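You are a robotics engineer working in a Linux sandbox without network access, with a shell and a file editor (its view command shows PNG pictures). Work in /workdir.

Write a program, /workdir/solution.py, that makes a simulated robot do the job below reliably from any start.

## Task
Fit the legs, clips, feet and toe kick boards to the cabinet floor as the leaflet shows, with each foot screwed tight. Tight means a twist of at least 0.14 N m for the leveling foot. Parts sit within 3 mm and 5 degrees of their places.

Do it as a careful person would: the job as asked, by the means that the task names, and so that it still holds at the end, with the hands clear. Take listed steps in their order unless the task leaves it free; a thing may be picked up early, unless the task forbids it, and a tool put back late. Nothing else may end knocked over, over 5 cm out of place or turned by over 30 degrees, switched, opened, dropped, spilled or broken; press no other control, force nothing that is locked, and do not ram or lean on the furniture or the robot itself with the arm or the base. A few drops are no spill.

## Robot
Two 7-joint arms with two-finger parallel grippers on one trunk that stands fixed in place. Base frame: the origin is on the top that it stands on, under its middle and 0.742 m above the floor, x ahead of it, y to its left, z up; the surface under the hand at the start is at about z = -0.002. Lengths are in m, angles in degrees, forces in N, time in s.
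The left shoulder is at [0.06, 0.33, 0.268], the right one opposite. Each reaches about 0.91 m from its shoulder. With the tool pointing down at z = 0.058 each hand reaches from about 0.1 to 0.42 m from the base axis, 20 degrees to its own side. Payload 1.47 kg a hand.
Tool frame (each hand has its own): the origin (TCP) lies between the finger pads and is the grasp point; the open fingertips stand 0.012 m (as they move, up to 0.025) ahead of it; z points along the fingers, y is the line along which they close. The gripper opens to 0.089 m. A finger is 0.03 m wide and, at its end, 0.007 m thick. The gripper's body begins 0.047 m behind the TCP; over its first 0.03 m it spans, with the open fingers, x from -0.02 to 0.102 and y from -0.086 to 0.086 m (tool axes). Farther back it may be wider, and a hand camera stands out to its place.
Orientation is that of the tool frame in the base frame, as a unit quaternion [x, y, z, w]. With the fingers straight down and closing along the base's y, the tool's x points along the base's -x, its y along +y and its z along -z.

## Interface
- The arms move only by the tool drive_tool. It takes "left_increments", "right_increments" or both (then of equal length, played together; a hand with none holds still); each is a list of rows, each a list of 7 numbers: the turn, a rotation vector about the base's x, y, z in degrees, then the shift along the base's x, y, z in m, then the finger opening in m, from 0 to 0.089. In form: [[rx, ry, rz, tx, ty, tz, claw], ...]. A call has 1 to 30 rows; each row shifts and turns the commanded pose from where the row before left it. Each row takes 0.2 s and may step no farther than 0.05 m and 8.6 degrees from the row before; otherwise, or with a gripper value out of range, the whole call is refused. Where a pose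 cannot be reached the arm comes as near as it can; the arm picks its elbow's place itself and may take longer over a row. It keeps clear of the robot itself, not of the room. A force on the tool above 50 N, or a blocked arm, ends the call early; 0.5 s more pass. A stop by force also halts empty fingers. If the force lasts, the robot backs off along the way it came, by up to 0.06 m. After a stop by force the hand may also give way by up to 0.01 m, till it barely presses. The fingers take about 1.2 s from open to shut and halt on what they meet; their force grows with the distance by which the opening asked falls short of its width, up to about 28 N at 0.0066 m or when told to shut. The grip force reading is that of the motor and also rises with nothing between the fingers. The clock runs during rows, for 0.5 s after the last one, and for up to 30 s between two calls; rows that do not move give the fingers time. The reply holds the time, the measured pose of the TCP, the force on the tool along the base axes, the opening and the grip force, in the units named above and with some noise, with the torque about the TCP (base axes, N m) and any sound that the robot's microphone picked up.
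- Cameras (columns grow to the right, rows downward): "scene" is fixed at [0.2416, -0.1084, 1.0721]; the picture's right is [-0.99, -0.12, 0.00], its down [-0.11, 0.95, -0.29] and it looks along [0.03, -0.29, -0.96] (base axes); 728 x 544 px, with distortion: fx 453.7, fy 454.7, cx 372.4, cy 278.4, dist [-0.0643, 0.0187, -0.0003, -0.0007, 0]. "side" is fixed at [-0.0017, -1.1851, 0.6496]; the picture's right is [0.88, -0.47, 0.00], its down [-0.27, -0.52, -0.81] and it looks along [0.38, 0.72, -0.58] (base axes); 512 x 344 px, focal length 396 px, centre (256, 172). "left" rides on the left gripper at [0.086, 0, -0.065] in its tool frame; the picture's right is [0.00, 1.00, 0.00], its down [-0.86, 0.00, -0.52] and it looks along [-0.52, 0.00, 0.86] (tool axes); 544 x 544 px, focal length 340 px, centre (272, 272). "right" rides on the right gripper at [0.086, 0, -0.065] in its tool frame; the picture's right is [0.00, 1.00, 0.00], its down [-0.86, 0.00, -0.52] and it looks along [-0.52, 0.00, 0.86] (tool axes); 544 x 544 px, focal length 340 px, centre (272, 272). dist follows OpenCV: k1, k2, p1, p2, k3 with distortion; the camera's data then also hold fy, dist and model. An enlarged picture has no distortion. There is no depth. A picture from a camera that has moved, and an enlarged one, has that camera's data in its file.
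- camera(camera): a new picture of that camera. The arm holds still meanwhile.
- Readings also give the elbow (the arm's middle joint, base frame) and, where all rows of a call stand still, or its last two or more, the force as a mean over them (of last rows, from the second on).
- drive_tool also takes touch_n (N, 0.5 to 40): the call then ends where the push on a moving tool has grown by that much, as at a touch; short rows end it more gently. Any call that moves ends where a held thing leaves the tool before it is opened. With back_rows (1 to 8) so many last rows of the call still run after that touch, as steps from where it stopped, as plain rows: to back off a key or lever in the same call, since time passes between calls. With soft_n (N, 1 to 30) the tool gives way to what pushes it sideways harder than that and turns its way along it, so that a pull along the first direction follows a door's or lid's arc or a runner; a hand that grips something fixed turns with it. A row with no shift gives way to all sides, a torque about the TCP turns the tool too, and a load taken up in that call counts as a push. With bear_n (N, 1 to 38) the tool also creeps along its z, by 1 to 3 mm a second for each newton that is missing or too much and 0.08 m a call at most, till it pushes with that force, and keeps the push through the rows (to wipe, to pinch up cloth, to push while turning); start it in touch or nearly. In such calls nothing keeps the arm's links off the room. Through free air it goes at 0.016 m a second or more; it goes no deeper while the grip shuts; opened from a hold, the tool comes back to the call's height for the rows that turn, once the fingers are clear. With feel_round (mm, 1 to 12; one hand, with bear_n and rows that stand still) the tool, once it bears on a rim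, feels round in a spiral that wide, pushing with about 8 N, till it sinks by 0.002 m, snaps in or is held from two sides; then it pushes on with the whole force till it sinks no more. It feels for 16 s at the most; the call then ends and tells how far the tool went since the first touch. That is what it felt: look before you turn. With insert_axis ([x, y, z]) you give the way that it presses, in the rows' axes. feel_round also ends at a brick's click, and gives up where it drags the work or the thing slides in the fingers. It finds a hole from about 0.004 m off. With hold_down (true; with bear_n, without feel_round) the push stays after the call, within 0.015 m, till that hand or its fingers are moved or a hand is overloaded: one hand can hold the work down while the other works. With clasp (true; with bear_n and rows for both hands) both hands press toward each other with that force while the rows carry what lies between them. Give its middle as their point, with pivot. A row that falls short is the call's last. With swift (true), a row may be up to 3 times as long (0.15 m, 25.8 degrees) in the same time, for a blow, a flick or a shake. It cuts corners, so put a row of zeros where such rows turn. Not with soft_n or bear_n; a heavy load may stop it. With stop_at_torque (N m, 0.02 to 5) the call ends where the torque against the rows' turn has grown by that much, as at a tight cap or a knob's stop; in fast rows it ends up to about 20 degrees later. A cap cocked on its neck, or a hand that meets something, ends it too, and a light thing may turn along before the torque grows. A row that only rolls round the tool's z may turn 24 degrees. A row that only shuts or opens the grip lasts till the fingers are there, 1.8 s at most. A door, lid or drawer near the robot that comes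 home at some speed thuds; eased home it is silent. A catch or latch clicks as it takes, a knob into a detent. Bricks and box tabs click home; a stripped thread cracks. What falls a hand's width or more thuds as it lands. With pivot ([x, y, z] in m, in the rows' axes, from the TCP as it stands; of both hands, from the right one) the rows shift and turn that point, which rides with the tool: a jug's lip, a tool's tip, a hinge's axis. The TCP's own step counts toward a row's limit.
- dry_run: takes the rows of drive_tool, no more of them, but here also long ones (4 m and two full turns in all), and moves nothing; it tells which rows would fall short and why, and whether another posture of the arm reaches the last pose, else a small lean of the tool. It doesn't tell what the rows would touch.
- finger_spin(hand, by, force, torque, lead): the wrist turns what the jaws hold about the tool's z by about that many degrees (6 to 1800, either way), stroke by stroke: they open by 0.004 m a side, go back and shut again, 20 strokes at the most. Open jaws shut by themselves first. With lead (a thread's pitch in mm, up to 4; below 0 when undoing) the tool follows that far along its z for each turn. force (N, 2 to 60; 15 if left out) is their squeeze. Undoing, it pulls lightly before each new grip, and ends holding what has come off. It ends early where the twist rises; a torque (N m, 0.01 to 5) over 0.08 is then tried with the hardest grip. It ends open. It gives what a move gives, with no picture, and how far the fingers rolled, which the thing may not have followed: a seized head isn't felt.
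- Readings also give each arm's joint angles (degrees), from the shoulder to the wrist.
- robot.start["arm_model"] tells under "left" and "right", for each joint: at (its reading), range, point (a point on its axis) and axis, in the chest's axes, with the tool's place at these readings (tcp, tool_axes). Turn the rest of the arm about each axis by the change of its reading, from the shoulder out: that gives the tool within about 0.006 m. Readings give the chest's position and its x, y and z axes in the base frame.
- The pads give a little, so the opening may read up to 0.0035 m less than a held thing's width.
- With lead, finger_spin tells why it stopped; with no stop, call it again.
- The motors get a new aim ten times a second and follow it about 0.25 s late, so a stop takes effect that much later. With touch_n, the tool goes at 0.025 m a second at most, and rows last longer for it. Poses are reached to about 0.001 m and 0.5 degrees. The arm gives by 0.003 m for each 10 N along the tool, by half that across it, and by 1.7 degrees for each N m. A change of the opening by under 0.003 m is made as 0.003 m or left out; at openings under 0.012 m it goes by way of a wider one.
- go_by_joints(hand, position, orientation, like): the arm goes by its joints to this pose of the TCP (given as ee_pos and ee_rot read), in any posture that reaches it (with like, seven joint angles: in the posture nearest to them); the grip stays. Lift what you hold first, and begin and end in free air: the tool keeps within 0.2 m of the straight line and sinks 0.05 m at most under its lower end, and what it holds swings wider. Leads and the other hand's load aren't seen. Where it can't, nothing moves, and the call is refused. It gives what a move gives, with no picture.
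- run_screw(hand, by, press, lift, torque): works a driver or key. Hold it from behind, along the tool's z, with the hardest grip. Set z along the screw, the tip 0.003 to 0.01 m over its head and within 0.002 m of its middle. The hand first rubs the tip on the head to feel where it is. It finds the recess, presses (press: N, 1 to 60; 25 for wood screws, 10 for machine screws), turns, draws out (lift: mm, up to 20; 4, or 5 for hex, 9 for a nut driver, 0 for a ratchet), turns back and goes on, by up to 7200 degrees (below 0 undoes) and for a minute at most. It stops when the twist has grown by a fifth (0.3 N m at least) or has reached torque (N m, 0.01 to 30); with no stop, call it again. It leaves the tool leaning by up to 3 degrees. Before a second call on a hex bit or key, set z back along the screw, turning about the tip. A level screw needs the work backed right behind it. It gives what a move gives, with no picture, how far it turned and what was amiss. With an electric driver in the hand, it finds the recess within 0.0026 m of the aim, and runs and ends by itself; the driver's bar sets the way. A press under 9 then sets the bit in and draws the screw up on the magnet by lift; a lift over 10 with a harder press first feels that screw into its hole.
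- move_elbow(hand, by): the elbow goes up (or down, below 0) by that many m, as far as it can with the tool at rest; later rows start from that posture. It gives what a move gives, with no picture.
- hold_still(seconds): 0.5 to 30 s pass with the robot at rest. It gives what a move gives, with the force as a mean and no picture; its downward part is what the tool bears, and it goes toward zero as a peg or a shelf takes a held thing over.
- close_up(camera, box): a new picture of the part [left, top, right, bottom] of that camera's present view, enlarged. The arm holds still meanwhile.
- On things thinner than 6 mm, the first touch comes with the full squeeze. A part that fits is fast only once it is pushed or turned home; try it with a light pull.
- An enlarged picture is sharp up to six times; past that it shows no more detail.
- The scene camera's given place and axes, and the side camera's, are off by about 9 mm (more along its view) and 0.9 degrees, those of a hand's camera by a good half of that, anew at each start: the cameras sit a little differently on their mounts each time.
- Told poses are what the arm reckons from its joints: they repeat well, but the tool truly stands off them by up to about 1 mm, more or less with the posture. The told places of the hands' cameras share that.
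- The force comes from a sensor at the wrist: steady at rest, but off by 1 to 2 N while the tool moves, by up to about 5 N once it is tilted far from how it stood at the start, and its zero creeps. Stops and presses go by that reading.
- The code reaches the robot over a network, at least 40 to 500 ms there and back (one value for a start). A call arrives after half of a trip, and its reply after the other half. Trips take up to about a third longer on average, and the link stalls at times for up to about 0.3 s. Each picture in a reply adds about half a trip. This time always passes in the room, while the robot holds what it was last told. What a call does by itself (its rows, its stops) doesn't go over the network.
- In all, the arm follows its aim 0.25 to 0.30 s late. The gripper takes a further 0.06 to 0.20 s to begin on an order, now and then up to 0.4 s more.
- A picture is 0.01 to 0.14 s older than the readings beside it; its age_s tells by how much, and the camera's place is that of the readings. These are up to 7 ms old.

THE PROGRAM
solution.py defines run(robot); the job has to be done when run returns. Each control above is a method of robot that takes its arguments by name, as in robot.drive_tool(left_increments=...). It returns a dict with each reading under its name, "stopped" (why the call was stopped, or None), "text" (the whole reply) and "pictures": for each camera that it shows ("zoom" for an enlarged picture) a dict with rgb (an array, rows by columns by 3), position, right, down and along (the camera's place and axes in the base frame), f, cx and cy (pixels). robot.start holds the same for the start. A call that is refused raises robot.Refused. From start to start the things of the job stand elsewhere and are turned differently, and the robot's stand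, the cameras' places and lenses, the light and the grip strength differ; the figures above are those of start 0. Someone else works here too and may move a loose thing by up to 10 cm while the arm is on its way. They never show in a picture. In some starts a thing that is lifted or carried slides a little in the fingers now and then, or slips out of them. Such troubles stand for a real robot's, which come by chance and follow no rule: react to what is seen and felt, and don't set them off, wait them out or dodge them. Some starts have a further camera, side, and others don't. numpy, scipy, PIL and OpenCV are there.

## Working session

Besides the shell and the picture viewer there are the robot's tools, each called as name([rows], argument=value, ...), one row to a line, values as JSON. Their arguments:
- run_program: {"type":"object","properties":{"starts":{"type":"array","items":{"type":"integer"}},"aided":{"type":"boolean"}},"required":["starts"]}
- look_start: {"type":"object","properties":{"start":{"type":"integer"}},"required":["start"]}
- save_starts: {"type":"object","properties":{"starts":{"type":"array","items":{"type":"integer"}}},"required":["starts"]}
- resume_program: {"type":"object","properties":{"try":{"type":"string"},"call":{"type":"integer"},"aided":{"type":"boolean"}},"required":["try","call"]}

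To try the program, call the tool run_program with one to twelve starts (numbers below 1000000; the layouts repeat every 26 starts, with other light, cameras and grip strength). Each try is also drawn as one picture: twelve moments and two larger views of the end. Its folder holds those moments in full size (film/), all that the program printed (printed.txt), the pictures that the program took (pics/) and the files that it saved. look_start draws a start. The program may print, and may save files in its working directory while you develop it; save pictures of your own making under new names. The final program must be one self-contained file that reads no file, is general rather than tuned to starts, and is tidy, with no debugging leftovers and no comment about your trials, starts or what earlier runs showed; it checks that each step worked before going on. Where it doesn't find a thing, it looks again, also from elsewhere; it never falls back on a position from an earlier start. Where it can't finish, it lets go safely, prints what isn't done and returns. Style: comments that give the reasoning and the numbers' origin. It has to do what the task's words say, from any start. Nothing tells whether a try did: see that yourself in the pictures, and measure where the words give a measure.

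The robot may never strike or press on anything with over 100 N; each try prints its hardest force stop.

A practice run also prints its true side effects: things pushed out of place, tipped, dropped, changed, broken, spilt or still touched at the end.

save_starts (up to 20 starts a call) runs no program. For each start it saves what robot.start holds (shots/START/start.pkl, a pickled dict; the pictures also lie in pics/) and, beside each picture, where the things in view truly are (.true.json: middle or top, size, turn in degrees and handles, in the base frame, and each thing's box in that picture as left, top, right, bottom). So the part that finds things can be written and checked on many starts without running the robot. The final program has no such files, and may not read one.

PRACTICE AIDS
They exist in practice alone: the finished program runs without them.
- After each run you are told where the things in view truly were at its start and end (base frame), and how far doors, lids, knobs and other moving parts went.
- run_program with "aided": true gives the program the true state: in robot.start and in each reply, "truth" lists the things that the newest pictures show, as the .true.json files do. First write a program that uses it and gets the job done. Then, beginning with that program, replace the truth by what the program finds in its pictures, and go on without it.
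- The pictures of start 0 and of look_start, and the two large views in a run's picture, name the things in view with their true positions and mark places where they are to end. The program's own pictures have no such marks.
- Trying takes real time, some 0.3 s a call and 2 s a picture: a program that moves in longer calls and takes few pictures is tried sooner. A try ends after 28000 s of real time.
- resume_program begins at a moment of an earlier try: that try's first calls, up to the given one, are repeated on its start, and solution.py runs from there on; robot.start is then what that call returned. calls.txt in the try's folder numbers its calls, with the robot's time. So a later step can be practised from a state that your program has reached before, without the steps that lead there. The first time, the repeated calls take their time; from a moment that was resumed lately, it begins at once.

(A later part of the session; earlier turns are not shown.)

View /workdir/v/a.jpg

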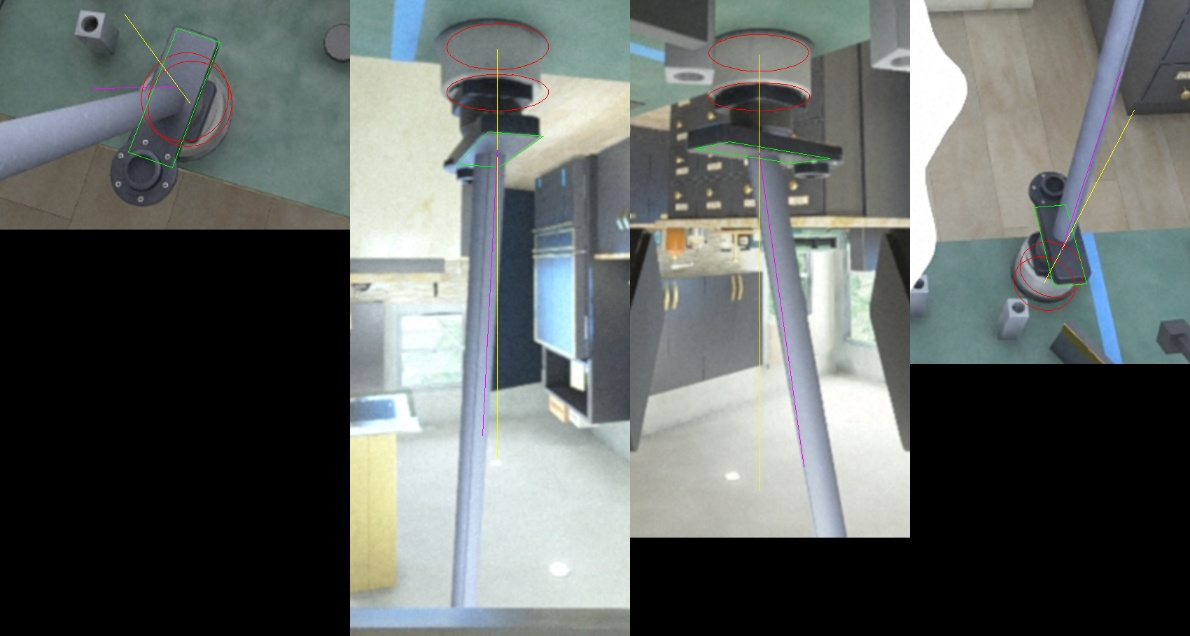

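```bash
cd /workdir && ls -la && ls dev runs shots && cat dev/kin.py
```

```text
total 40
drwxr-xr-x  8 agent agent 4096 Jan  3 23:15 .
drwxr-xr-x 22 root  root  4096 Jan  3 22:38 ..
drwxr-xr-x  3 agent agent 4096 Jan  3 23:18 dev
drwxr-xr-x  2 agent agent 4096 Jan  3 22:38 pics
drwxr-xr-x  8 agent agent 4096 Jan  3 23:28 runs
drwxr-xr-x 31 agent agent 4096 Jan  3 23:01 shots
-rw-r--r--  1 agent agent 1145 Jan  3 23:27 solution.py
drwxr-xr-x  3 agent agent 4096 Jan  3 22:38 start0
drwxr-xr-x  2 agent agent 4096 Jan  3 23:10 v
dev:
__pycache__
kin.py
lib0.py
meas.py
mont.py
ov.py

runs:
003_start0
004_start0
005_start0
006_start0
007_start0
008_start0

shots:
0
1
10
11
12
13
14
15
16
17
18
19
2
20
21
22
23
24
25
26
27
28
3
32
4
5
7
8
9
import numpy as np
from scipy.spatial.transform import Rotation as Rot
SH={'left':np.array([0.06,0.33,0.268]),'right':np.array([0.06,-0.33,0.268])}
SIGN={'left':np.array([-1,1,-1,1,-1,1,-1.]),'right':np.ones(7)}
LO=np.radians([-175,-116,-175,-3,-175,-95,-175]);HI=np.radians([175,118,175,181,175,178,175])
OFF=np.array([[0,0,0],[0,0,0],[0,0,.293],[.0525,0,0],[-.0775,0,.3425],[0,0,0],[-.076,0,.247]])
def rz(a):
    c,s=np.cos(a),np.sin(a);R=np.zeros(np.shape(a)+(3,3));R[...,0,0]=c;R[...,0,1]=-s;R[...,1,0]=s;R[...,1,1]=c;R[...,2,2]=1;return R
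def ry(a):
    c,s=np.cos(a),np.sin(a);R=np.zeros(np.shape(a)+(3,3));R[...,0,0]=c;R[...,0,2]=s;R[...,2,0]=-s;R[...,2,2]=c;R[...,1,1]=1;return R
def fk(h,q):
    q=np.atleast_2d(q);R=np.eye(3)[None];p=SH[h][None];Rs=[];ps=[]
    for j in range(7):
        p=p+R@OFF[j]; R=R@(ry if j%2 else rz)(q[:,j]+(np.pi if j==6 else 0)); Rs.append(R);ps.append(np.broadcast_to(p,(len(q),3)))
    return np.stack(Rs,1),np.stack(ps,1)
def wrap(a): return (a+np.pi)%(2*np.pi)-np.pi
def ik(h,p,R,q7=np.radians(np.arange(-170,171,5.))):
    R6=R@rz(-q7-np.pi); W=p-R6@OFF[6]-SH[h]; d=np.linalg.norm(W,axis=1)
    a=np.hypot(.293,.0525);b=np.hypot(.3425,.0775);c=(d*d-a*a-b*b)/(2*a*b)
    ok=np.abs(c)<1;q7,R6,W,c=q7[ok],R6[ok],W[ok],c[ok]
    q4=np.arccos(c)+np.arctan2(.0525,.293)+np.arctan2(.0775,.3425)
    w4=ry(-q4)@np.array([.0525,0,.293])+OFF[4]; w6=np.einsum('nji,nj->ni',R6,W)
    rho=np.hypot(w6[:,0],w6[:,2]);out=[]
    for s in(1,-1):
        with np.errstate(invalid='ignore'): q6=wrap(-np.arctan2(w6[:,0],w6[:,2])+s*np.arccos(w4[:,2]/rho))
        w5=np.einsum('nij,nj->ni',ry(q6),w6); q5=wrap(np.arctan2(w4[:,1],w4[:,0])-np.arctan2(w5[:,1],w5[:,0]))
        R3=R6@ry(-q6)@rz(-q5)@ry(-q4)
        for t in(1,-1):
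            out.append(np.stack([np.arctan2(t*R3[:,1,2],t*R3[:,0,2]),t*np.arccos(np.clip(R3[:,2,2],-1,1)),np.arctan2(t*R3[:,2,1],-t*R3[:,2,0]),q4,q5,q6,q7],1))
    Q=np.concatenate(out); return Q[((Q>LO)&(Q<HI)).all(1)]
def qof(r,h): return np.radians(r[h+'_joint angles'])*SIGN[h]
def tool(yaw,tilt=0): return rz(np.radians(yaw))@np.diag([1.,-1,-1])@ry(np.radians(tilt))
if __name__=='__main__':
    import pickle
    np.set_printoptions(precision=1,suppress=True,linewidth=150)
    L=pickle.load(open('/workdir/runs/004_start0/log.pkl','rb'))
    for l in L[::8]:
        r=l[4]
        for h in SH:
            R,p=fk(h,qof(r,h)); print(h,(p[0,6]-r[h+'_ee_pos'])*1000,(Rot.from_matrix(R[0,6])*Rot.from_quat(r[h+'_ee_rot']).inv()).as_rotvec(degrees=True),(p[0,3]-r[h+'_elbow'])*1000)
    Q=ik('right',np.array([.19,-.33,.1]),tool(0)); R,p=fk('right',Q); print(np.abs(p[:,6]-[.19,-.33,.1]).max(),np.abs(R[:,6]-tool(0)).max())
    print(np.c_[np.degrees(Q),p[:,3]*1000][p[:,3,2]>.4][::5])
```

```bash
cd /workdir && cat dev/lib0.py && cat dev/ov.py && cat dev/mont.py && cat /tmp/a.py && cat solution.py
```

```text
import numpy as np, pickle, time
from scipy.spatial.transform import Rotation as Rot
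DOWN=Rot.from_quat([0,1,0,0])
CP=np.array([0.086,0,-0.065]); CA=np.array([-0.5176,0,0.8556]); CD=np.array([-0.8556,0,-0.5176]); CR=np.array([0,1.,0])
class B:
    def __init__(s,robot):
        s.robot=robot; s.r=robot.start; s.log=[]; s.n=0; s.w={'left':0.089,'right':0.089}
    def pose(s,h): return np.array(s.r[h+'_ee_pos']),Rot.from_quat(s.r[h+'_ee_rot'])
    def call(s,name,**k):
        t=time.time(); r=getattr(s.robot,name)(**k); s.n+=1
        if 'left_ee_pos' in r: s.r=r
        s.log.append((s.n,name,k,{a:b for a,b in r.items() if a!='pictures'},{a:b for a,b in s.r.items() if a!='pictures'},time.time()-t))
        pickle.dump(s.log,open('log.pkl','wb'))
        return r
    def move(s,h,p,R=None,w=None,step=0.04,hold=0,**k):
        p0,R0=s.pose(h)
        if w is not None: s.w[h]=w
        d=np.array(p)-p0; rv=(R*R0.inv()).as_rotvec(degrees=True) if R is not None else np.zeros(3)
        n=int(max(1,np.ceil(np.linalg.norm(d)/step),np.ceil(np.linalg.norm(rv)/8)))
        r=s.call('drive_tool',**{h+'_increments':[list(rv/n)+list(d/n)+[s.w[h]]]*n+[[0]*6+[s.w[h]]]*hold},**k)
        s.show(h,r); return r
    def show(s,h,r):
        ex=[l[:90] for l in r['text'].split('\n') if not l.startswith(('left_','right_','chest','time_s','left joints allow','right joints allow','stopped'))]
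        R=Rot.from_quat(r[h+'_ee_rot']).as_matrix()
        print(s.n,r['time_s'],np.array(r[h+'_ee_pos'])*1000,'yaw %.1f'%np.degrees(np.arctan2(R[1,0],R[0,0])),'F',*r[h+'_force'],'T',*r[h+'_torque'],'w',r[h+'_gripper_width'],(r['stopped'] or '').replace('(right hand)','').split(';')[0][:60],ex or '')
    def zoom(s,h,t,size):
        p,R=s.pose(h); v=R.inv().apply(np.array(t)-p)-CP
        z=v@CA; u=272+340*(v@CR)/z; w=272+340*(v@CD)/z; a=max(45,340*size/z/2)
        a=min(a,272);u=np.clip(u,a,544-a);w=np.clip(w,a,544-a)
        r=s.call('close_up',camera=h,box=[int(u-a),int(w-a),int(u-a)+int(2*a),int(w-a)+int(2*a)]); print(s.n,'zoom',t); return r
    def view(s,h,t,yaw,elev,dist,size):
        # camera looks along azimuth yaw, elev degrees below horizontal; target 12 deg above centre
        R=Rot.from_euler('z',yaw,degrees=True)*Rot.from_euler('y',elev-58.8-12,degrees=True)*DOWN
        d=Rot.from_euler('z',yaw,degrees=True).apply([np.cos(np.radians(elev)),0,-np.sin(np.radians(elev))])
        p=np.array(t)-dist*d-R.apply(CP)
        s.move(h,p,R,hold=2); return s.zoom(h,t,size)
from kin import *
np.set_printoptions(precision=1,suppress=True,linewidth=150)
def goq(s,h,q):
    R,p=fk(h,q); t=s.r['time_s']; q0=qof(s.r,h)
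    try: r=s.call('go_by_joints',hand=h,position=p[0,6].tolist(),orientation=Rot.from_matrix(R[0,6]).as_quat().tolist(),like=(np.degrees(q)*SIGN[h]).tolist())
    except s.robot.Refused as e:
        print('REFUSED',p[0,6]*1000,np.degrees(q),str(e)[:300]); return False
    ex=[l for l in r['text'].split('\n') if not l.startswith(('left_','right_','chest','time_s','left joints allow','right joints allow'))]
    print('go',h,p[0,6]*1000,'dt %.1f real %.1f'%(r['time_s']-t,s.log[-1][-1]),'maxdq %.0f'%np.degrees(np.abs(q-q0).max()),'err',np.degrees(qof(r,h)-q),(np.array(r[h+'_ee_pos'])-p[0,6])*1000,r['stopped'],ex); return True
def best(s,h,p,R,near=0.02):
    Q=ik(h,np.array(p),R); _,P=fk(h,Q)
    return Q[np.argmax(P[:,3,2]-near*np.abs(Q-qof(s.r,h))[:,:6].sum(1))]
B.goq=goq;B.best=best
def dry(s,h,p,R,w):
    p0,R0=s.pose(h); rv=(Rot.from_matrix(R)*R0.inv()).as_rotvec(degrees=True); t=time.time()
    r=s.robot.dry_run(**{h+'_increments':[list(rv)+list(np.array(p)-p0)+[w]]})
    return '%.1fs '%(time.time()-t)+r['text'].replace('hand would fall short: row 1 (row 1:','').replace('(1 is at the shoulder)','')
B.dry=dry

def rel(b,h,d,w=None,n=None,hold=0,rot=(0,0,0),**k):
    if w is not None: b.w[h]=w
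    d=np.array(d,float); n=n or int(max(1,np.ceil(np.linalg.norm(d)/0.025)))
    r=b.call('drive_tool',**{h+'_increments':[list(np.array(rot)/n)+list(d/n)+[b.w[h]]]*n+[[0]*6+[b.w[h]]]*hold},**k); b.show(h,r); return r
def pic(b,h,name=None):
    r=b.call('close_up',camera=h,box=[102,120,442,460])
    print('   TRUTH',*[(t['name'][-5:],t['centre'],t['yaw'],t['tilt']) for t in r['truth'] if np.linalg.norm(np.array(t['centre'][:2])-b.pose(h)[0][:2])<(0.03 if t['name']!=name else 1)])
B.rel=rel;B.pic=pic
import sys,json,pickle,glob,cv2
sys.path.insert(0,'/workdir/dev')
from kin import *
D='/workdir/runs/005_start0/'
L=[l for l in pickle.load(open(D+'log.pkl','rb')) if l[1]=='camera']
F=sorted(f for f in glob.glob(D+'pics/*.png') if '/000_' not in f)
CAPS=[(0,(0,0,-.11),(0,0,0),.048),(1,(0,.07,0),(0,.07,.11),.048),(1,(0,.07,.12),(0,0,.16),.048),(2,(0,0,.16),(0,0,.24),.045),(2,(0,0,.24),(.0525,0,.293),.045)]
CAPS=[(j,np.array(a)-([0,0,.293] if j==2 else 0),np.array(b)-([0,0,.293] if j==2 else 0),r) for j,a,b,r in CAPS]
CAPS+=[(3,(0,-.065,0),(-.0775,-.065,.06),.043),(3,(-.0775,-.065,.06),(-.0775,0,.09),.043),(3,(-.0775,0,.09),(-.0775,0,.19),.043),(4,(0,0,-.15),(0,.045,-.06),.035),(4,(0,.04,-.06),(0,.04,0),.035),(5,(0,0,0),(-.076,0,0),.04),(5,(-.076,0,-.01),(-.076,0,.13),.04)]
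def pr(c,X):
    v=(X-np.array(c['position']))@np.array([c['right'],c['down'],c['along']]).T; x,y=v[0]/v[2],v[1]/v[2]
    if 'dist' in c: r2=x*x+y*y;k=1+c['dist'][0]*r2+c['dist'][1]*r2*r2;x*=k;y*=k
    return c['cx']+c['f']*x,c['cy']+c['f']*y,v[2]
def draw(i,caps=CAPS,axes=False):
    im=cv2.imread(F[i]);c=json.load(open(F[i][:-3]+'json'));im=(255*(im/255.)**2).astype(np.uint8);im=cv2.resize(im,None,fx=2,fy=2);m=np.zeros(im.shape[:2],np.uint8)
    for h in SH:
        if h in F[i]: continue
        R,p=fk(h,qof(L[i][4],h))
        for j,a,b,r in caps:
            for t in np.linspace(0,1,8):
                u,v,z=pr(c,p[0,j]+R[0,j]@(np.array(a)*(1-t)+np.array(b)*t))
                if z>.1: cv2.circle(m,(int(2*u),int(2*v)),int(2*r*c['f']/z),1,-1); cv2.circle(im,(int(2*u),int(2*v)),2,(255,0,0),-1)
    cv2.drawContours(im,cv2.findContours(m,cv2.RETR_LIST,1)[0],-1,(0,0,255),1)
    return im
if __name__=='__main__':
    ims=[draw(i)[150:800,150:1000][::-1,::-1] for i in(0,6,9,15,21,24)]
    cv2.imwrite('/workdir/v/a.jpg',cv2.resize(np.vstack([np.hstack(ims[:3]),np.hstack(ims[3:])]),None,fx=.7,fy=.7))
    ims=[draw(1)[:,:1088],draw(36)[::-1,::-1],draw(37)[::-1,::-1]]
    cv2.imwrite('/workdir/v/b.jpg',cv2.resize(np.hstack(ims),None,fx=.55,fy=.55))
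import sys,cv2,numpy as np
# mont.py out cols scale files...
out=sys.argv[1];cols=int(sys.argv[2]);sc=float(sys.argv[3])
ims=[]
for f in sys.argv[4:]:
    crop=None
    if ':' in f:
        f,c=f.split(':');crop=list(map(int,c.split(',')))
    im=cv2.imread(f)
    if crop: im=im[crop[1]:crop[3],crop[0]:crop[2]]
    im=cv2.resize(im,None,fx=sc,fy=sc,interpolation=cv2.INTER_CUBIC if sc>1 else cv2.INTER_AREA)
    cv2.putText(im,f[-28:],(2,12),0,0.4,(0,0,255),1)
    ims.append(im)
h=max(i.shape[0] for i in ims);w=max(i.shape[1] for i in ims)
rows=(len(ims)+cols-1)//cols
M=np.zeros((rows*h,cols*w,3),np.uint8)
for k,i in enumerate(ims):
    M[k//cols*h:k//cols*h+i.shape[0],k%cols*w:k%cols*w+i.shape[1]]=i
cv2.imwrite(out,M)
import json,glob,pickle,cv2,numpy as np,sys
for s in map(int,sys.argv[1:]):
    fs=glob.glob(f'shots/{s}/pics/*.true.json')
    if not fs: continue
    seen={}
    for f in fs:
        for t in json.load(open(f))['things']:
            seen[(t['name'],tuple(t['centre']))]=t
    d=pickle.load(open(f'shots/{s}/start.pkl','rb'))
    print('---',s,'L',d['left_ee_pos'],'R',d['right_ee_pos'],list(d['pictures']), d['arm_model']['right']['point'][0],d['chest position'])
    by={}
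    for k in sorted(seen):
        t=seen[k]; by.setdefault(t['name'].split()[-1],[]).append('(%d,%d,%d|%d%s)'%(*[1000*c for c in t['centre']],t['yaw'],' T%d'%t['tilt'] if t['tilt'] else ''))
    print('  ',' '.join(k+':'+''.join(v) for k,v in by.items()))
import sys; sys.path.insert(0,'/workdir/dev')
from lib0 import *
def run(robot):
    b=B(robot); h='right'; Z=-0.002; b.w[h]=0
    rel=lambda *a,**k:b.rel(h,*a,**k)
    def over(x,y,z,yaw): b.goq(h,b.best(h,[x,y,z],tool(yaw),0.05)); b.move(h,[x,y,z],Rot.from_matrix(tool(yaw)),hold=1)
    b.pic(h)
    for i in range(32):
        r=rel([0,0,-0.003],hold=1)
        if i%4==3: b.pic(h)
        if r['right_force'][2]>38 or r['right_ee_pos'][2]<0.065: break
    b.pic(h)
    rel([0,0,r['right_force'][2]*0.00045]); rel([0,0,0],0.056); rel([0,0,0.2-b.pose(h)[0][2]]); b.pic(h)
    rel([0,0,0],0.06); over(0.366,-0.72,0.2,0); rel([0,0,Z+0.047-0.2],hold=1); rel([0,0,0],0.0,hold=1); rel([0,0,0.15])
    over(0.3738,-0.247,0.2,0); rel([0,0,Z+0.158-0.2],hold=1)
    rel([0,0,-0.03],n=15,touch_n=4); b.pic(h)
    for i in range(4):
        r=b.call('finger_spin',hand=h,by=500,force=25,torque=0.18,lead=3); b.show(h,r); b.pic(h,'cabinet floor')
    print(r['text'])
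    rel([0,0,0],0.0,hold=1)
    for i in range(14):
        r=rel([0,0,0],rot=(0,0,-3),hold=1)
        if r['right_torque'][2]>0.8: break
    b.pic(h,'cabinet floor')
    print(' '*2000)
```

View /workdir/start0/pics/000_scene.png

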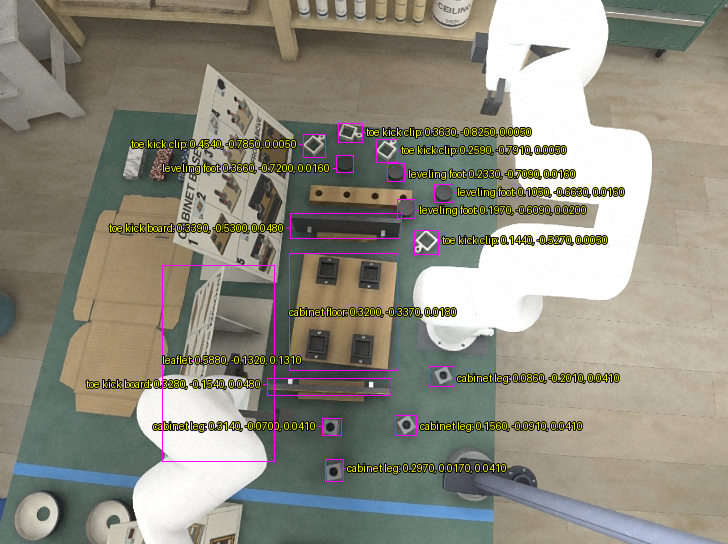

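```bash
cd /workdir && python3 /tmp/a.py 0 1 2 3 4 5 32 7 8 9 10 11 12 13 14 15 16 17 18 19 20 21 22 23 24 25; ls runs/004_start0/pics | head -80; nproc; free -g
```

```text
--- 0 L [0.4539, -0.0874, 0.2946] R [0.0685, -0.7303, 0.3446] ['scene', 'right', 'left', 'side'] [0.06, -0.33, 0.0] [-0.0, -0.0, 0.2682]
   floor:(320,-337,18|-90) leg:(86,-201,41|29)(156,-91,41|37)(297,17,41|16)(314,-70,41|-90) leaflet:(588,-132,131|91) foot:(105,-663,16|11)(197,-609,20|-153 T6)(233,-709,16|-85)(366,-720,16|-25) board:(328,-154,48|-176)(339,-530,48|3) clip:(144,-527,5|143)(259,-791,5|-30)(363,-825,5|-104)(454,-785,5|-35)
--- 1 L [0.4626, -0.0178, 0.2995] R [0.0683, -0.7302, 0.2531] ['scene', 'right', 'left', 'side'] [0.06, -0.33, 0.0] [0.0, -0.0, 0.2679]
   floor:(274,-309,10|-3) leg:(54,-211,33|177)(102,11,33|-59)(302,4,33|-173)(465,-252,33|105) leaflet:(583,-62,124|96) foot:(195,-501,8|165)(355,-658,8|85)(451,-744,8|77)(505,-607,6|-108 T51) board:(272,-137,41|-172)(373,-493,41|14) clip:(189,-767,-2|-50)(198,-651,-2|11)(263,-684,-2|4)(493,-669,-2|-75)
--- 2 L [0.3905, -0.0297, 0.315] R [0.4489, -0.4576, 0.2947] ['scene', 'right', 'left', 'side'] [0.06, -0.33, 0.0] [-0.0001, -0.0, 0.268]
   floor:(369,-144,17|-88) leg:(87,58,40|39)(351,222,40|-164)(438,213,40|113) holder:(386,-421,11|-84) leaflet:(625,-356,131|-85) foot:(187,-109,15|-137)(214,-550,15|-36)(412,-367,20|5 T90)(494,-410,20|-84) board:(333,90,48|170)(371,-312,48|5) clip:(195,-342,5|5)(357,-544,5|-15)(449,-585,5|111)(500,-494,5|11)
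--- 3 L [0.4625, -0.0142, 0.2532] R [0.0685, -0.7304, 0.338] ['scene', 'right', 'left', 'side'] [0.06, -0.33, 0.0] [-0.0, -0.0, 0.2681]
   floor:(359,-209,17|-91) leg:(86,98,40|170)(93,-131,40|-32)(180,-141,40|-175)(314,187,40|39) leaflet:(589,1,130|93) foot:(76,-458,15|-165)(189,-479,15|92)(470,-598,15|-12)(473,-496,20|-83) board:(314,17,47|-165)(359,-404,47|-2) clip:(171,-301,4|94)(192,-620,4|81)(275,-596,4|-99)(301,-672,4|111)
--- 4 L [0.4568, -0.0734, 0.2196] R [0.0682, -0.7304, 0.3491] ['scene', 'right', 'left', 'side'] [0.06, -0.33, 0.0] [0.0001, 0.0001, 0.268]
   floor:(311,-362,19|-93) leg:(265,-87,42|-167)(384,-54,42|-4)(397,-117,42|71)(438,-204,42|159) leaflet:(578,-186,132|87) foot:(36,-434,17|124)(68,-747,17|-57)(81,-603,17|93)(323,-690,14|29 T51) board:(164,-58,44|72)(312,-547,49|-15) clip:(148,-754,6|5)(232,-784,6|-58)(318,-787,6|88)(389,-849,6|-3)
--- 5 L [0.4613, -0.0407, 0.2429] R [0.0676, -0.7307, 0.2555] ['scene', 'right', 'left', 'side'] [0.06, -0.33, 0.0] [0.0001, 0.0002, 0.268]
   floor:(348,-359,17|-85) leg:(139,-219,40|20)(216,37,40|48)(359,-42,40|42)(415,-79,40|-79) leaflet:(584,-136,130|92) foot:(277,-742,15|106)(343,-737,15|-84)(397,-660,20|-89)(469,-658,20|-89) board:(194,-66,42|1)(340,-550,47|11) clip:(86,-717,4|-174)(130,-498,4|-178)(194,-788,4|-110)(448,-788,4|26)
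--- 32 L [0.4628, -0.0129, 0.3281] R [0.0681, -0.7302, 0.2163] ['scene', 'right', 'left', 'side'] [0.06, -0.33, 0.0] [0.0002, -0.0001, 0.2679]
   floor:(373,-313,19|-85) leg:(87,-238,42|-145)(96,-132,42|118)(145,-60,42|-62)(279,89,42|-28) leaflet:(588,-116,132|95) foot:(147,-447,17|-112)(160,-717,17|25)(456,-709,17|97)(491,-627,22|-85) board:(339,-150,50|-173)(380,-555,50|-3) clip:(133,-522,7|-101)(221,-796,7|-30)(316,-742,7|140)(435,-787,7|68)
--- 7 L [0.4628, -0.019, 0.2388] R [0.1088, -0.7275, 0.2975] ['scene', 'right', 'left', 'side'] [0.06, -0.33, 0.0] [-0.0001, -0.0001, 0.2682]
   floor:(335,-95,10|-86) leg:(151,139,33|-25)(160,-141,33|-57)(336,173,33|120)(339,247,33|132) leaflet:(559,123,123|97) foot:(95,-520,8|-91)(167,-412,5|-34 T52)(416,-456,8|4)(421,-391,13|-84) board:(301,-280,40|12)(314,100,40|-176) clip:(214,-534,-3|-49)(341,-548,-3|-170)(408,-530,-3|101)(481,-458,-3|-2)
--- 8 L [0.2958, 0.2926, 0.2159] R [0.2951, -0.2922, 0.2167] ['scene', 'right', 'left', 'side'] [0.06, -0.33, 0.0] [0.0001, 0.0001, 0.2679]
   floor:(358,-407,19|-77) leg:(107,-206,42|-82)(125,-394,42|-139)(170,-95,42|-162)(347,-88,42|130) foot:(150,-624,17|-169)(191,-482,17|-91)(312,-792,17|-161)(502,-680,22|-84) tile:(287,260,4|-81) board:(318,-229,49|-178)(380,-616,49|14) clip:(139,-787,6|6)(235,-881,6|-40)(379,-799,6|0)(456,-830,6|-139)
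--- 9 L [0.4645, 0.1742, 0.2934] R [0.4374, -0.1515, 0.248] ['scene', 'right', 'left', 'side'] [0.06, -0.33, 0.0] [-0.0001, -0.0001, 0.2681]
   floor:(327,33,15|-89) leg:(93,-27,38|-45)(133,185,38|-6)(202,351,38|89)(323,476,38|-90) leaflet:(606,-208,128|-85) foot:(127,-103,13|0)(382,-260,18|-89)(447,-196,17|-176 T90)(448,-419,13|-50) board:(329,-164,46|3)(342,257,46|178) clip:(115,-218,3|-63)(202,-398,3|119)(323,-324,3|97)(365,-418,3|90)
--- 10 L [0.3896, -0.039, 0.3185] R [0.0682, -0.7305, 0.2911] ['scene', 'right', 'left', 'side'] [0.06, -0.33, 0.0] [0.0, -0.0, 0.268]
   floor:(286,-208,18|86) leg:(116,-167,41|54)(275,167,41|28)(386,96,41|121)(449,51,41|26) leaflet:(586,-24,131|85) foot:(-1,-528,16|89)(186,-671,16|147)(248,-595,16|8)(398,-498,21|-93) board:(215,3,48|175)(309,-408,48|-11) clip:(97,-438,5|37)(159,-547,5|-89)(319,-664,5|-38)(356,-583,5|93)
--- 11 L [0.3859, 0.0629, 0.3286] R [0.4216, -0.2649, 0.3095] ['scene', 'right', 'left', 'side'] [0.06, -0.33, 0.0] [0.0001, -0.0002, 0.268]
   floor:(313,-28,18|-81) leg:(73,59,41|-161)(192,234,41|36)(288,409,41|-116)(326,250,41|170) leaflet:(608,-278,131|-84) foot:(153,-183,16|3)(289,-508,16|120)(312,-435,16|9)(373,-362,13|-67 T51) board:(295,148,48|-179)(353,-219,48|5) clip:(131,-498,5|-83)(147,-419,5|-46)(410,-476,5|-64)(454,-391,5|-8)
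--- 12 L [0.3873, -0.0567, 0.3403] R [0.0684, -0.7303, 0.346] ['scene', 'right', 'left', 'side'] [0.06, -0.33, 0.0] [-0.0002, 0.0001, 0.2681]
   floor:(342,-355,16|-83) leg:(80,-141,39|-155)(147,-269,39|-149)(231,-43,39|-93)(301,75,39|-73) leaflet:(568,-106,129|96) foot:(139,-814,14|34)(179,-451,14|-44)(264,-768,14|29)(475,-788,14|90) board:(288,-150,46|180)(346,-530,46|9) clip:(115,-593,3|12)(347,-772,3|-12)(407,-718,3|7)(483,-695,3|-10)
--- 13 L [0.3864, -0.0629, 0.2846] R [0.0686, -0.7311, 0.3274] ['scene', 'right', 'left', 'side'] [0.06, -0.33, 0.0] [-0.0001, -0.0, 0.2681]
   stand:(326,-4,4|7) floor:(359,-171,15|-84) leg:(298,96,38|-12)(308,157,38|-43)(411,119,38|-126)(433,60,38|44) foot:(172,-499,10|-5 T51)(263,-450,17|-169 T90)(291,-600,13|16)(493,-665,13|-104) board:(93,142,40|-180)(304,-388,45|8) clip:(100,-568,2|86)(225,-676,2|-22)(398,-569,2|-87)(492,-585,2|15)
--- 14 L [0.3894, 0.0373, 0.3072] R [0.3877, -0.2523, 0.3084] ['scene', 'right', 'left', 'side'] [0.06, -0.33, 0.0] [0.0001, 0.0, 0.268]
   floor:(352,-35,14|-88) leg:(49,124,37|10)(127,164,37|86)(344,304,37|158)(411,332,37|21) leaflet:(607,-281,127|-85) foot:(131,-153,12|-48)(287,-322,17|-92)(385,-285,9|70 T51)(408,-435,12|-63) board:(274,-218,44|4)(330,140,44|-174) clip:(131,-418,1|-78)(251,-504,1|158)(317,-422,1|81)(441,-516,1|159)
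--- 15 L [0.4626, -0.0112, 0.3242] R [0.0684, -0.7304, 0.3018] ['scene', 'right', 'left', 'side'] [0.06, -0.33, 0.0] [0.0001, 0.0, 0.2679]
   floor:(288,-338,18|-8) leg:(70,-164,41|-49)(313,83,41|94)(320,-40,41|83)(374,-72,41|-170) leaflet:(582,-171,131|86) foot:(10,-529,16|-167)(256,-822,16|48)(336,-643,21|-90)(408,-643,21|-90) board:(233,-503,44|173)(243,-46,44|84) clip:(58,-781,6|-107)(116,-702,6|-34)(370,-841,6|-22)(395,-753,6|2)
--- 16 L [0.445, 0.1265, 0.2493] R [0.4063, -0.3039, 0.2909] ['scene', 'right', 'left', 'side'] [0.06, -0.33, 0.0] [0.0001, 0.0, 0.268]
   floor:(298,-1,10|-93) leg:(126,250,33|102)(270,265,33|-164)(279,410,33|17)(373,295,33|25) leaflet:(579,199,124|86) foot:(81,-227,8|115)(330,-283,13|-96)(388,-458,8|-8)(402,-290,13|-96) board:(94,44,36|-93)(331,184,41|-178) clip:(93,-423,-2|-84)(231,-440,-2|159)(240,-346,-2|91)(351,-373,-2|34)
--- 17 L [0.4557, -0.081, 0.2883] R [0.0687, -0.7305, 0.3273] ['scene', 'right', 'left', 'side'] [0.06, -0.33, 0.0] [-0.0001, 0.0, 0.2677]
   floor:(297,-338,17|-5) leg:(198,-160,40|-104)(216,-46,40|12)(318,-27,40|-140)(415,-63,40|-74) leaflet:(559,-106,130|93) foot:(57,-462,15|-170)(74,-657,15|-131)(159,-726,15|16)(439,-653,12|74 T51) board:(294,96,42|-26)(318,-538,47|-4) clip:(276,-780,4|81)(294,-703,4|174)(368,-716,4|7)(446,-765,4|-12)
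--- 18 L [0.3628, 0.1469, 0.3291] R [0.3978, -0.2368, 0.2946] ['scene', 'right', 'left', 'side'] [0.06, -0.33, 0.0] [-0.0, -0.0001, 0.268]
   floor:(302,2,13|-83) leg:(172,347,36|-51)(210,294,36|81)(310,321,36|92)(414,275,36|96) holder:(378,-310,6|-81) foot:(139,-105,11|-114)(197,-326,11|-16)(425,-264,8|-2 T51)(463,-388,11|-36) board:(278,194,43|-172)(363,-181,43|11) clip:(147,-439,0|-111)(274,-447,0|17)(337,-395,0|5)(398,-476,0|159)
--- 19 L [0.4622, -0.0248, 0.3116] R [0.068, -0.73, 0.2583] ['scene', 'right', 'left', 'side'] [0.06, -0.33, 0.0] [0.0001, -0.0003, 0.2681]
   floor:(249,-262,18|-96) leg:(93,-222,41|129)(95,-165,41|-27)(253,40,41|-25)(272,131,41|-39) leaflet:(524,-73,131|84) foot:(4,-650,16|-135)(15,-554,16|-174)(243,-636,16|85)(337,-564,21|-91) board:(42,-462,43|169)(394,45,43|-96) clip:(102,-672,5|19)(180,-644,5|-2)(190,-727,5|-98)(317,-657,5|99)
--- 20 L [0.5286, 0.0343, 0.267] R [0.4126, -0.3445, 0.3179] ['scene', 'right', 'left', 'side'] [0.06, -0.33, 0.0] [0.0003, -0.0001, 0.2682]
   floor:(330,-58,15|-91) leg:(124,198,38|84)(165,135,38|-150)(288,372,38|174)(410,327,38|92) leaflet:(562,151,129|89) foot:(18,-222,13|19)(231,-526,13|122)(337,-294,18|2 T90)(346,-416,13|158) board:(255,-239,46|-7)(300,196,46|175) clip:(87,-76,3|-99)(147,-451,3|-128)(244,-433,3|16)(399,-501,3|20)
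--- 21 L [0.3897, -0.038, 0.3153] R [0.0681, -0.7304, 0.267] ['scene', 'right', 'left', 'side'] [0.06, -0.33, 0.0] [0.0001, 0.0001, 0.2679]
   floor:(277,-322,11|-7) leg:(42,-224,34|176)(97,-82,34|-97)(277,-89,34|-31)(346,-72,34|34) leaflet:(564,-169,124|88) foot:(46,-497,9|-153)(99,-577,9|-53)(212,-617,6|-119 T51)(385,-622,6|-7 T51) board:(236,59,36|32)(296,-527,41|-6) clip:(97,-796,-2|-23)(189,-776,-2|-14)(305,-798,-2|27)(386,-758,-2|-4)
--- 22 L [0.3855, -0.0681, 0.3095] R [0.0687, -0.7305, 0.3265] ['scene', 'right', 'left', 'side'] [0.06, -0.33, 0.0] [-0.0001, -0.0001, 0.2681]
   stand:(320,95,7|7) floor:(274,-116,18|-165) leg:(72,-83,41|82)(254,224,41|-99)(322,210,41|116)(454,18,41|-40) foot:(184,-405,16|168)(286,-585,16|24)(476,-492,16|-34)(476,-372,21|-80) board:(321,88,48|-173)(368,-291,48|0) clip:(113,-468,5|-147)(260,-498,5|22)(353,-490,5|43)(371,-591,5|-67)
--- 23 L [0.3862, -0.0648, 0.3083] R [0.0685, -0.7304, 0.3324] ['scene', 'right', 'left', 'side'] [0.06, -0.33, 0.0] [-0.0002, 0.0001, 0.2679]
   floor:(302,-267,17|-97) leg:(128,-152,40|-114)(139,-55,40|38)(255,11,40|178)(340,-5,40|41) leaflet:(567,-89,130|84) foot:(17,-584,15|110)(101,-530,20|-97 T90)(278,-730,15|95)(361,-624,19|174 T90) board:(217,-464,48|-6)(313,-82,48|166) clip:(52,-677,5|59)(147,-617,5|75)(246,-630,5|59)(346,-714,5|-7)
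--- 24 L [0.4623, -0.0219, 0.2767] R [0.0676, -0.7299, 0.3485] ['scene', 'right', 'left', 'side'] [0.06, -0.33, 0.0] [-0.0001, 0.0001, 0.2682]
   floor:(292,-318,17|94) leg:(156,-14,40|-166)(224,26,40|-141)(328,9,40|169)(361,106,40|68) leaflet:(571,-130,130|84) foot:(9,-504,15|2)(230,-771,15|-57)(236,-601,20|-103)(325,-570,12|-153 T51) board:(282,-496,48|-6)(290,-115,48|170) clip:(-3,-688,5|152)(94,-564,5|3)(268,-689,5|-22)(354,-780,5|60)
--- 25 L [0.4629, -0.0012, 0.2833] R [0.0688, -0.7308, 0.3118] ['scene', 'right', 'left', 'side'] [0.06, -0.33, 0.0] [0.0001, 0.0, 0.2678]
   floor:(301,-181,16|-101) leg:(87,170,39|-65)(93,-64,39|132)(339,128,39|32)(422,-9,39|129) leaflet:(561,-3,129|85) foot:(35,-132,14|19)(270,-597,14|132)(292,-509,19|-92)(364,-512,19|-92) board:(247,-428,41|-5)(284,241,41|-3) clip:(15,-475,3|-169)(64,-603,3|89)(159,-633,3|-9)(357,-643,3|30)
000_left.json
000_left.png
000_right.json
000_right.png
000_scene.json
000_scene.png
000_side.json
000_side.png
004_zoom.json
004_zoom.png
005_zoom.json
005_zoom.png
007_zoom.json
007_zoom.png
009_zoom.json
009_zoom.png
014_zoom.json
014_zoom.png
017_zoom.json
017_zoom.png
019_zoom.json
019_zoom.png
022_zoom.json
022_zoom.png
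023_zoom.json
023_zoom.png
024_zoom.json
024_zoom.png
025_zoom.json
025_zoom.png
027_zoom.json
027_zoom.png
029_zoom.json
029_zoom.png
032_zoom.json
032_zoom.png
033_zoom.json
033_zoom.png
037_zoom.json
037_zoom.png
039_zoom.json
039_zoom.png
040_side.json
040_side.png
044_left.json
044_left.png
045_zoom.json
045_zoom.png
048_zoom.json
048_zoom.png
050_zoom.json
050_zoom.png
051_right.json
051_right.png
054_zoom.json
054_zoom.png
055_right.json
055_right.png
059_zoom.json
059_zoom.png
061_left.json
061_left.png
2
               total        used        free      shared  buff/cache   available
Mem:               3           0           3           0           0           3
Swap:              0           0           0
```

```bash
cd /workdir && P=runs/004_start0/pics; python3 dev/mont.py v/a.jpg 5 0.55 $P/004_zoom.png $P/007_zoom.png $P/009_zoom.png $P/014_zoom.png $P/017_zoom.png $P/019_zoom.png $P/022_zoom.png $P/027_zoom.png $P/029_zoom.png $P/032_zoom.png $P/037_zoom.png $P/039_zoom.png $P/048_zoom.png $P/051_right.png $P/055_right.png; python3 -c "
import cv2;print(cv2.imread('v/a.jpg').shape)"; python3 dev/mont.py v/b.jpg 4 1.1 $(for s in 1 2 13 16 19 21 23 25; do echo shots/$s/pics/000_scene.png:180,90,600,544; done); cat $P/004_zoom.json
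```

```text
(897, 1495, 3)
{"position": [0.2584, -0.7901, 0.2242], "right": [0.8664, 0.4994, 0.0043], "down": [0.4875, -0.8478, 0.2089], "along": [0.108, -0.1789, -0.9779], "f": 1467.9, "cx": 280.6, "cy": 587.2, "age_s": 0.103}
```

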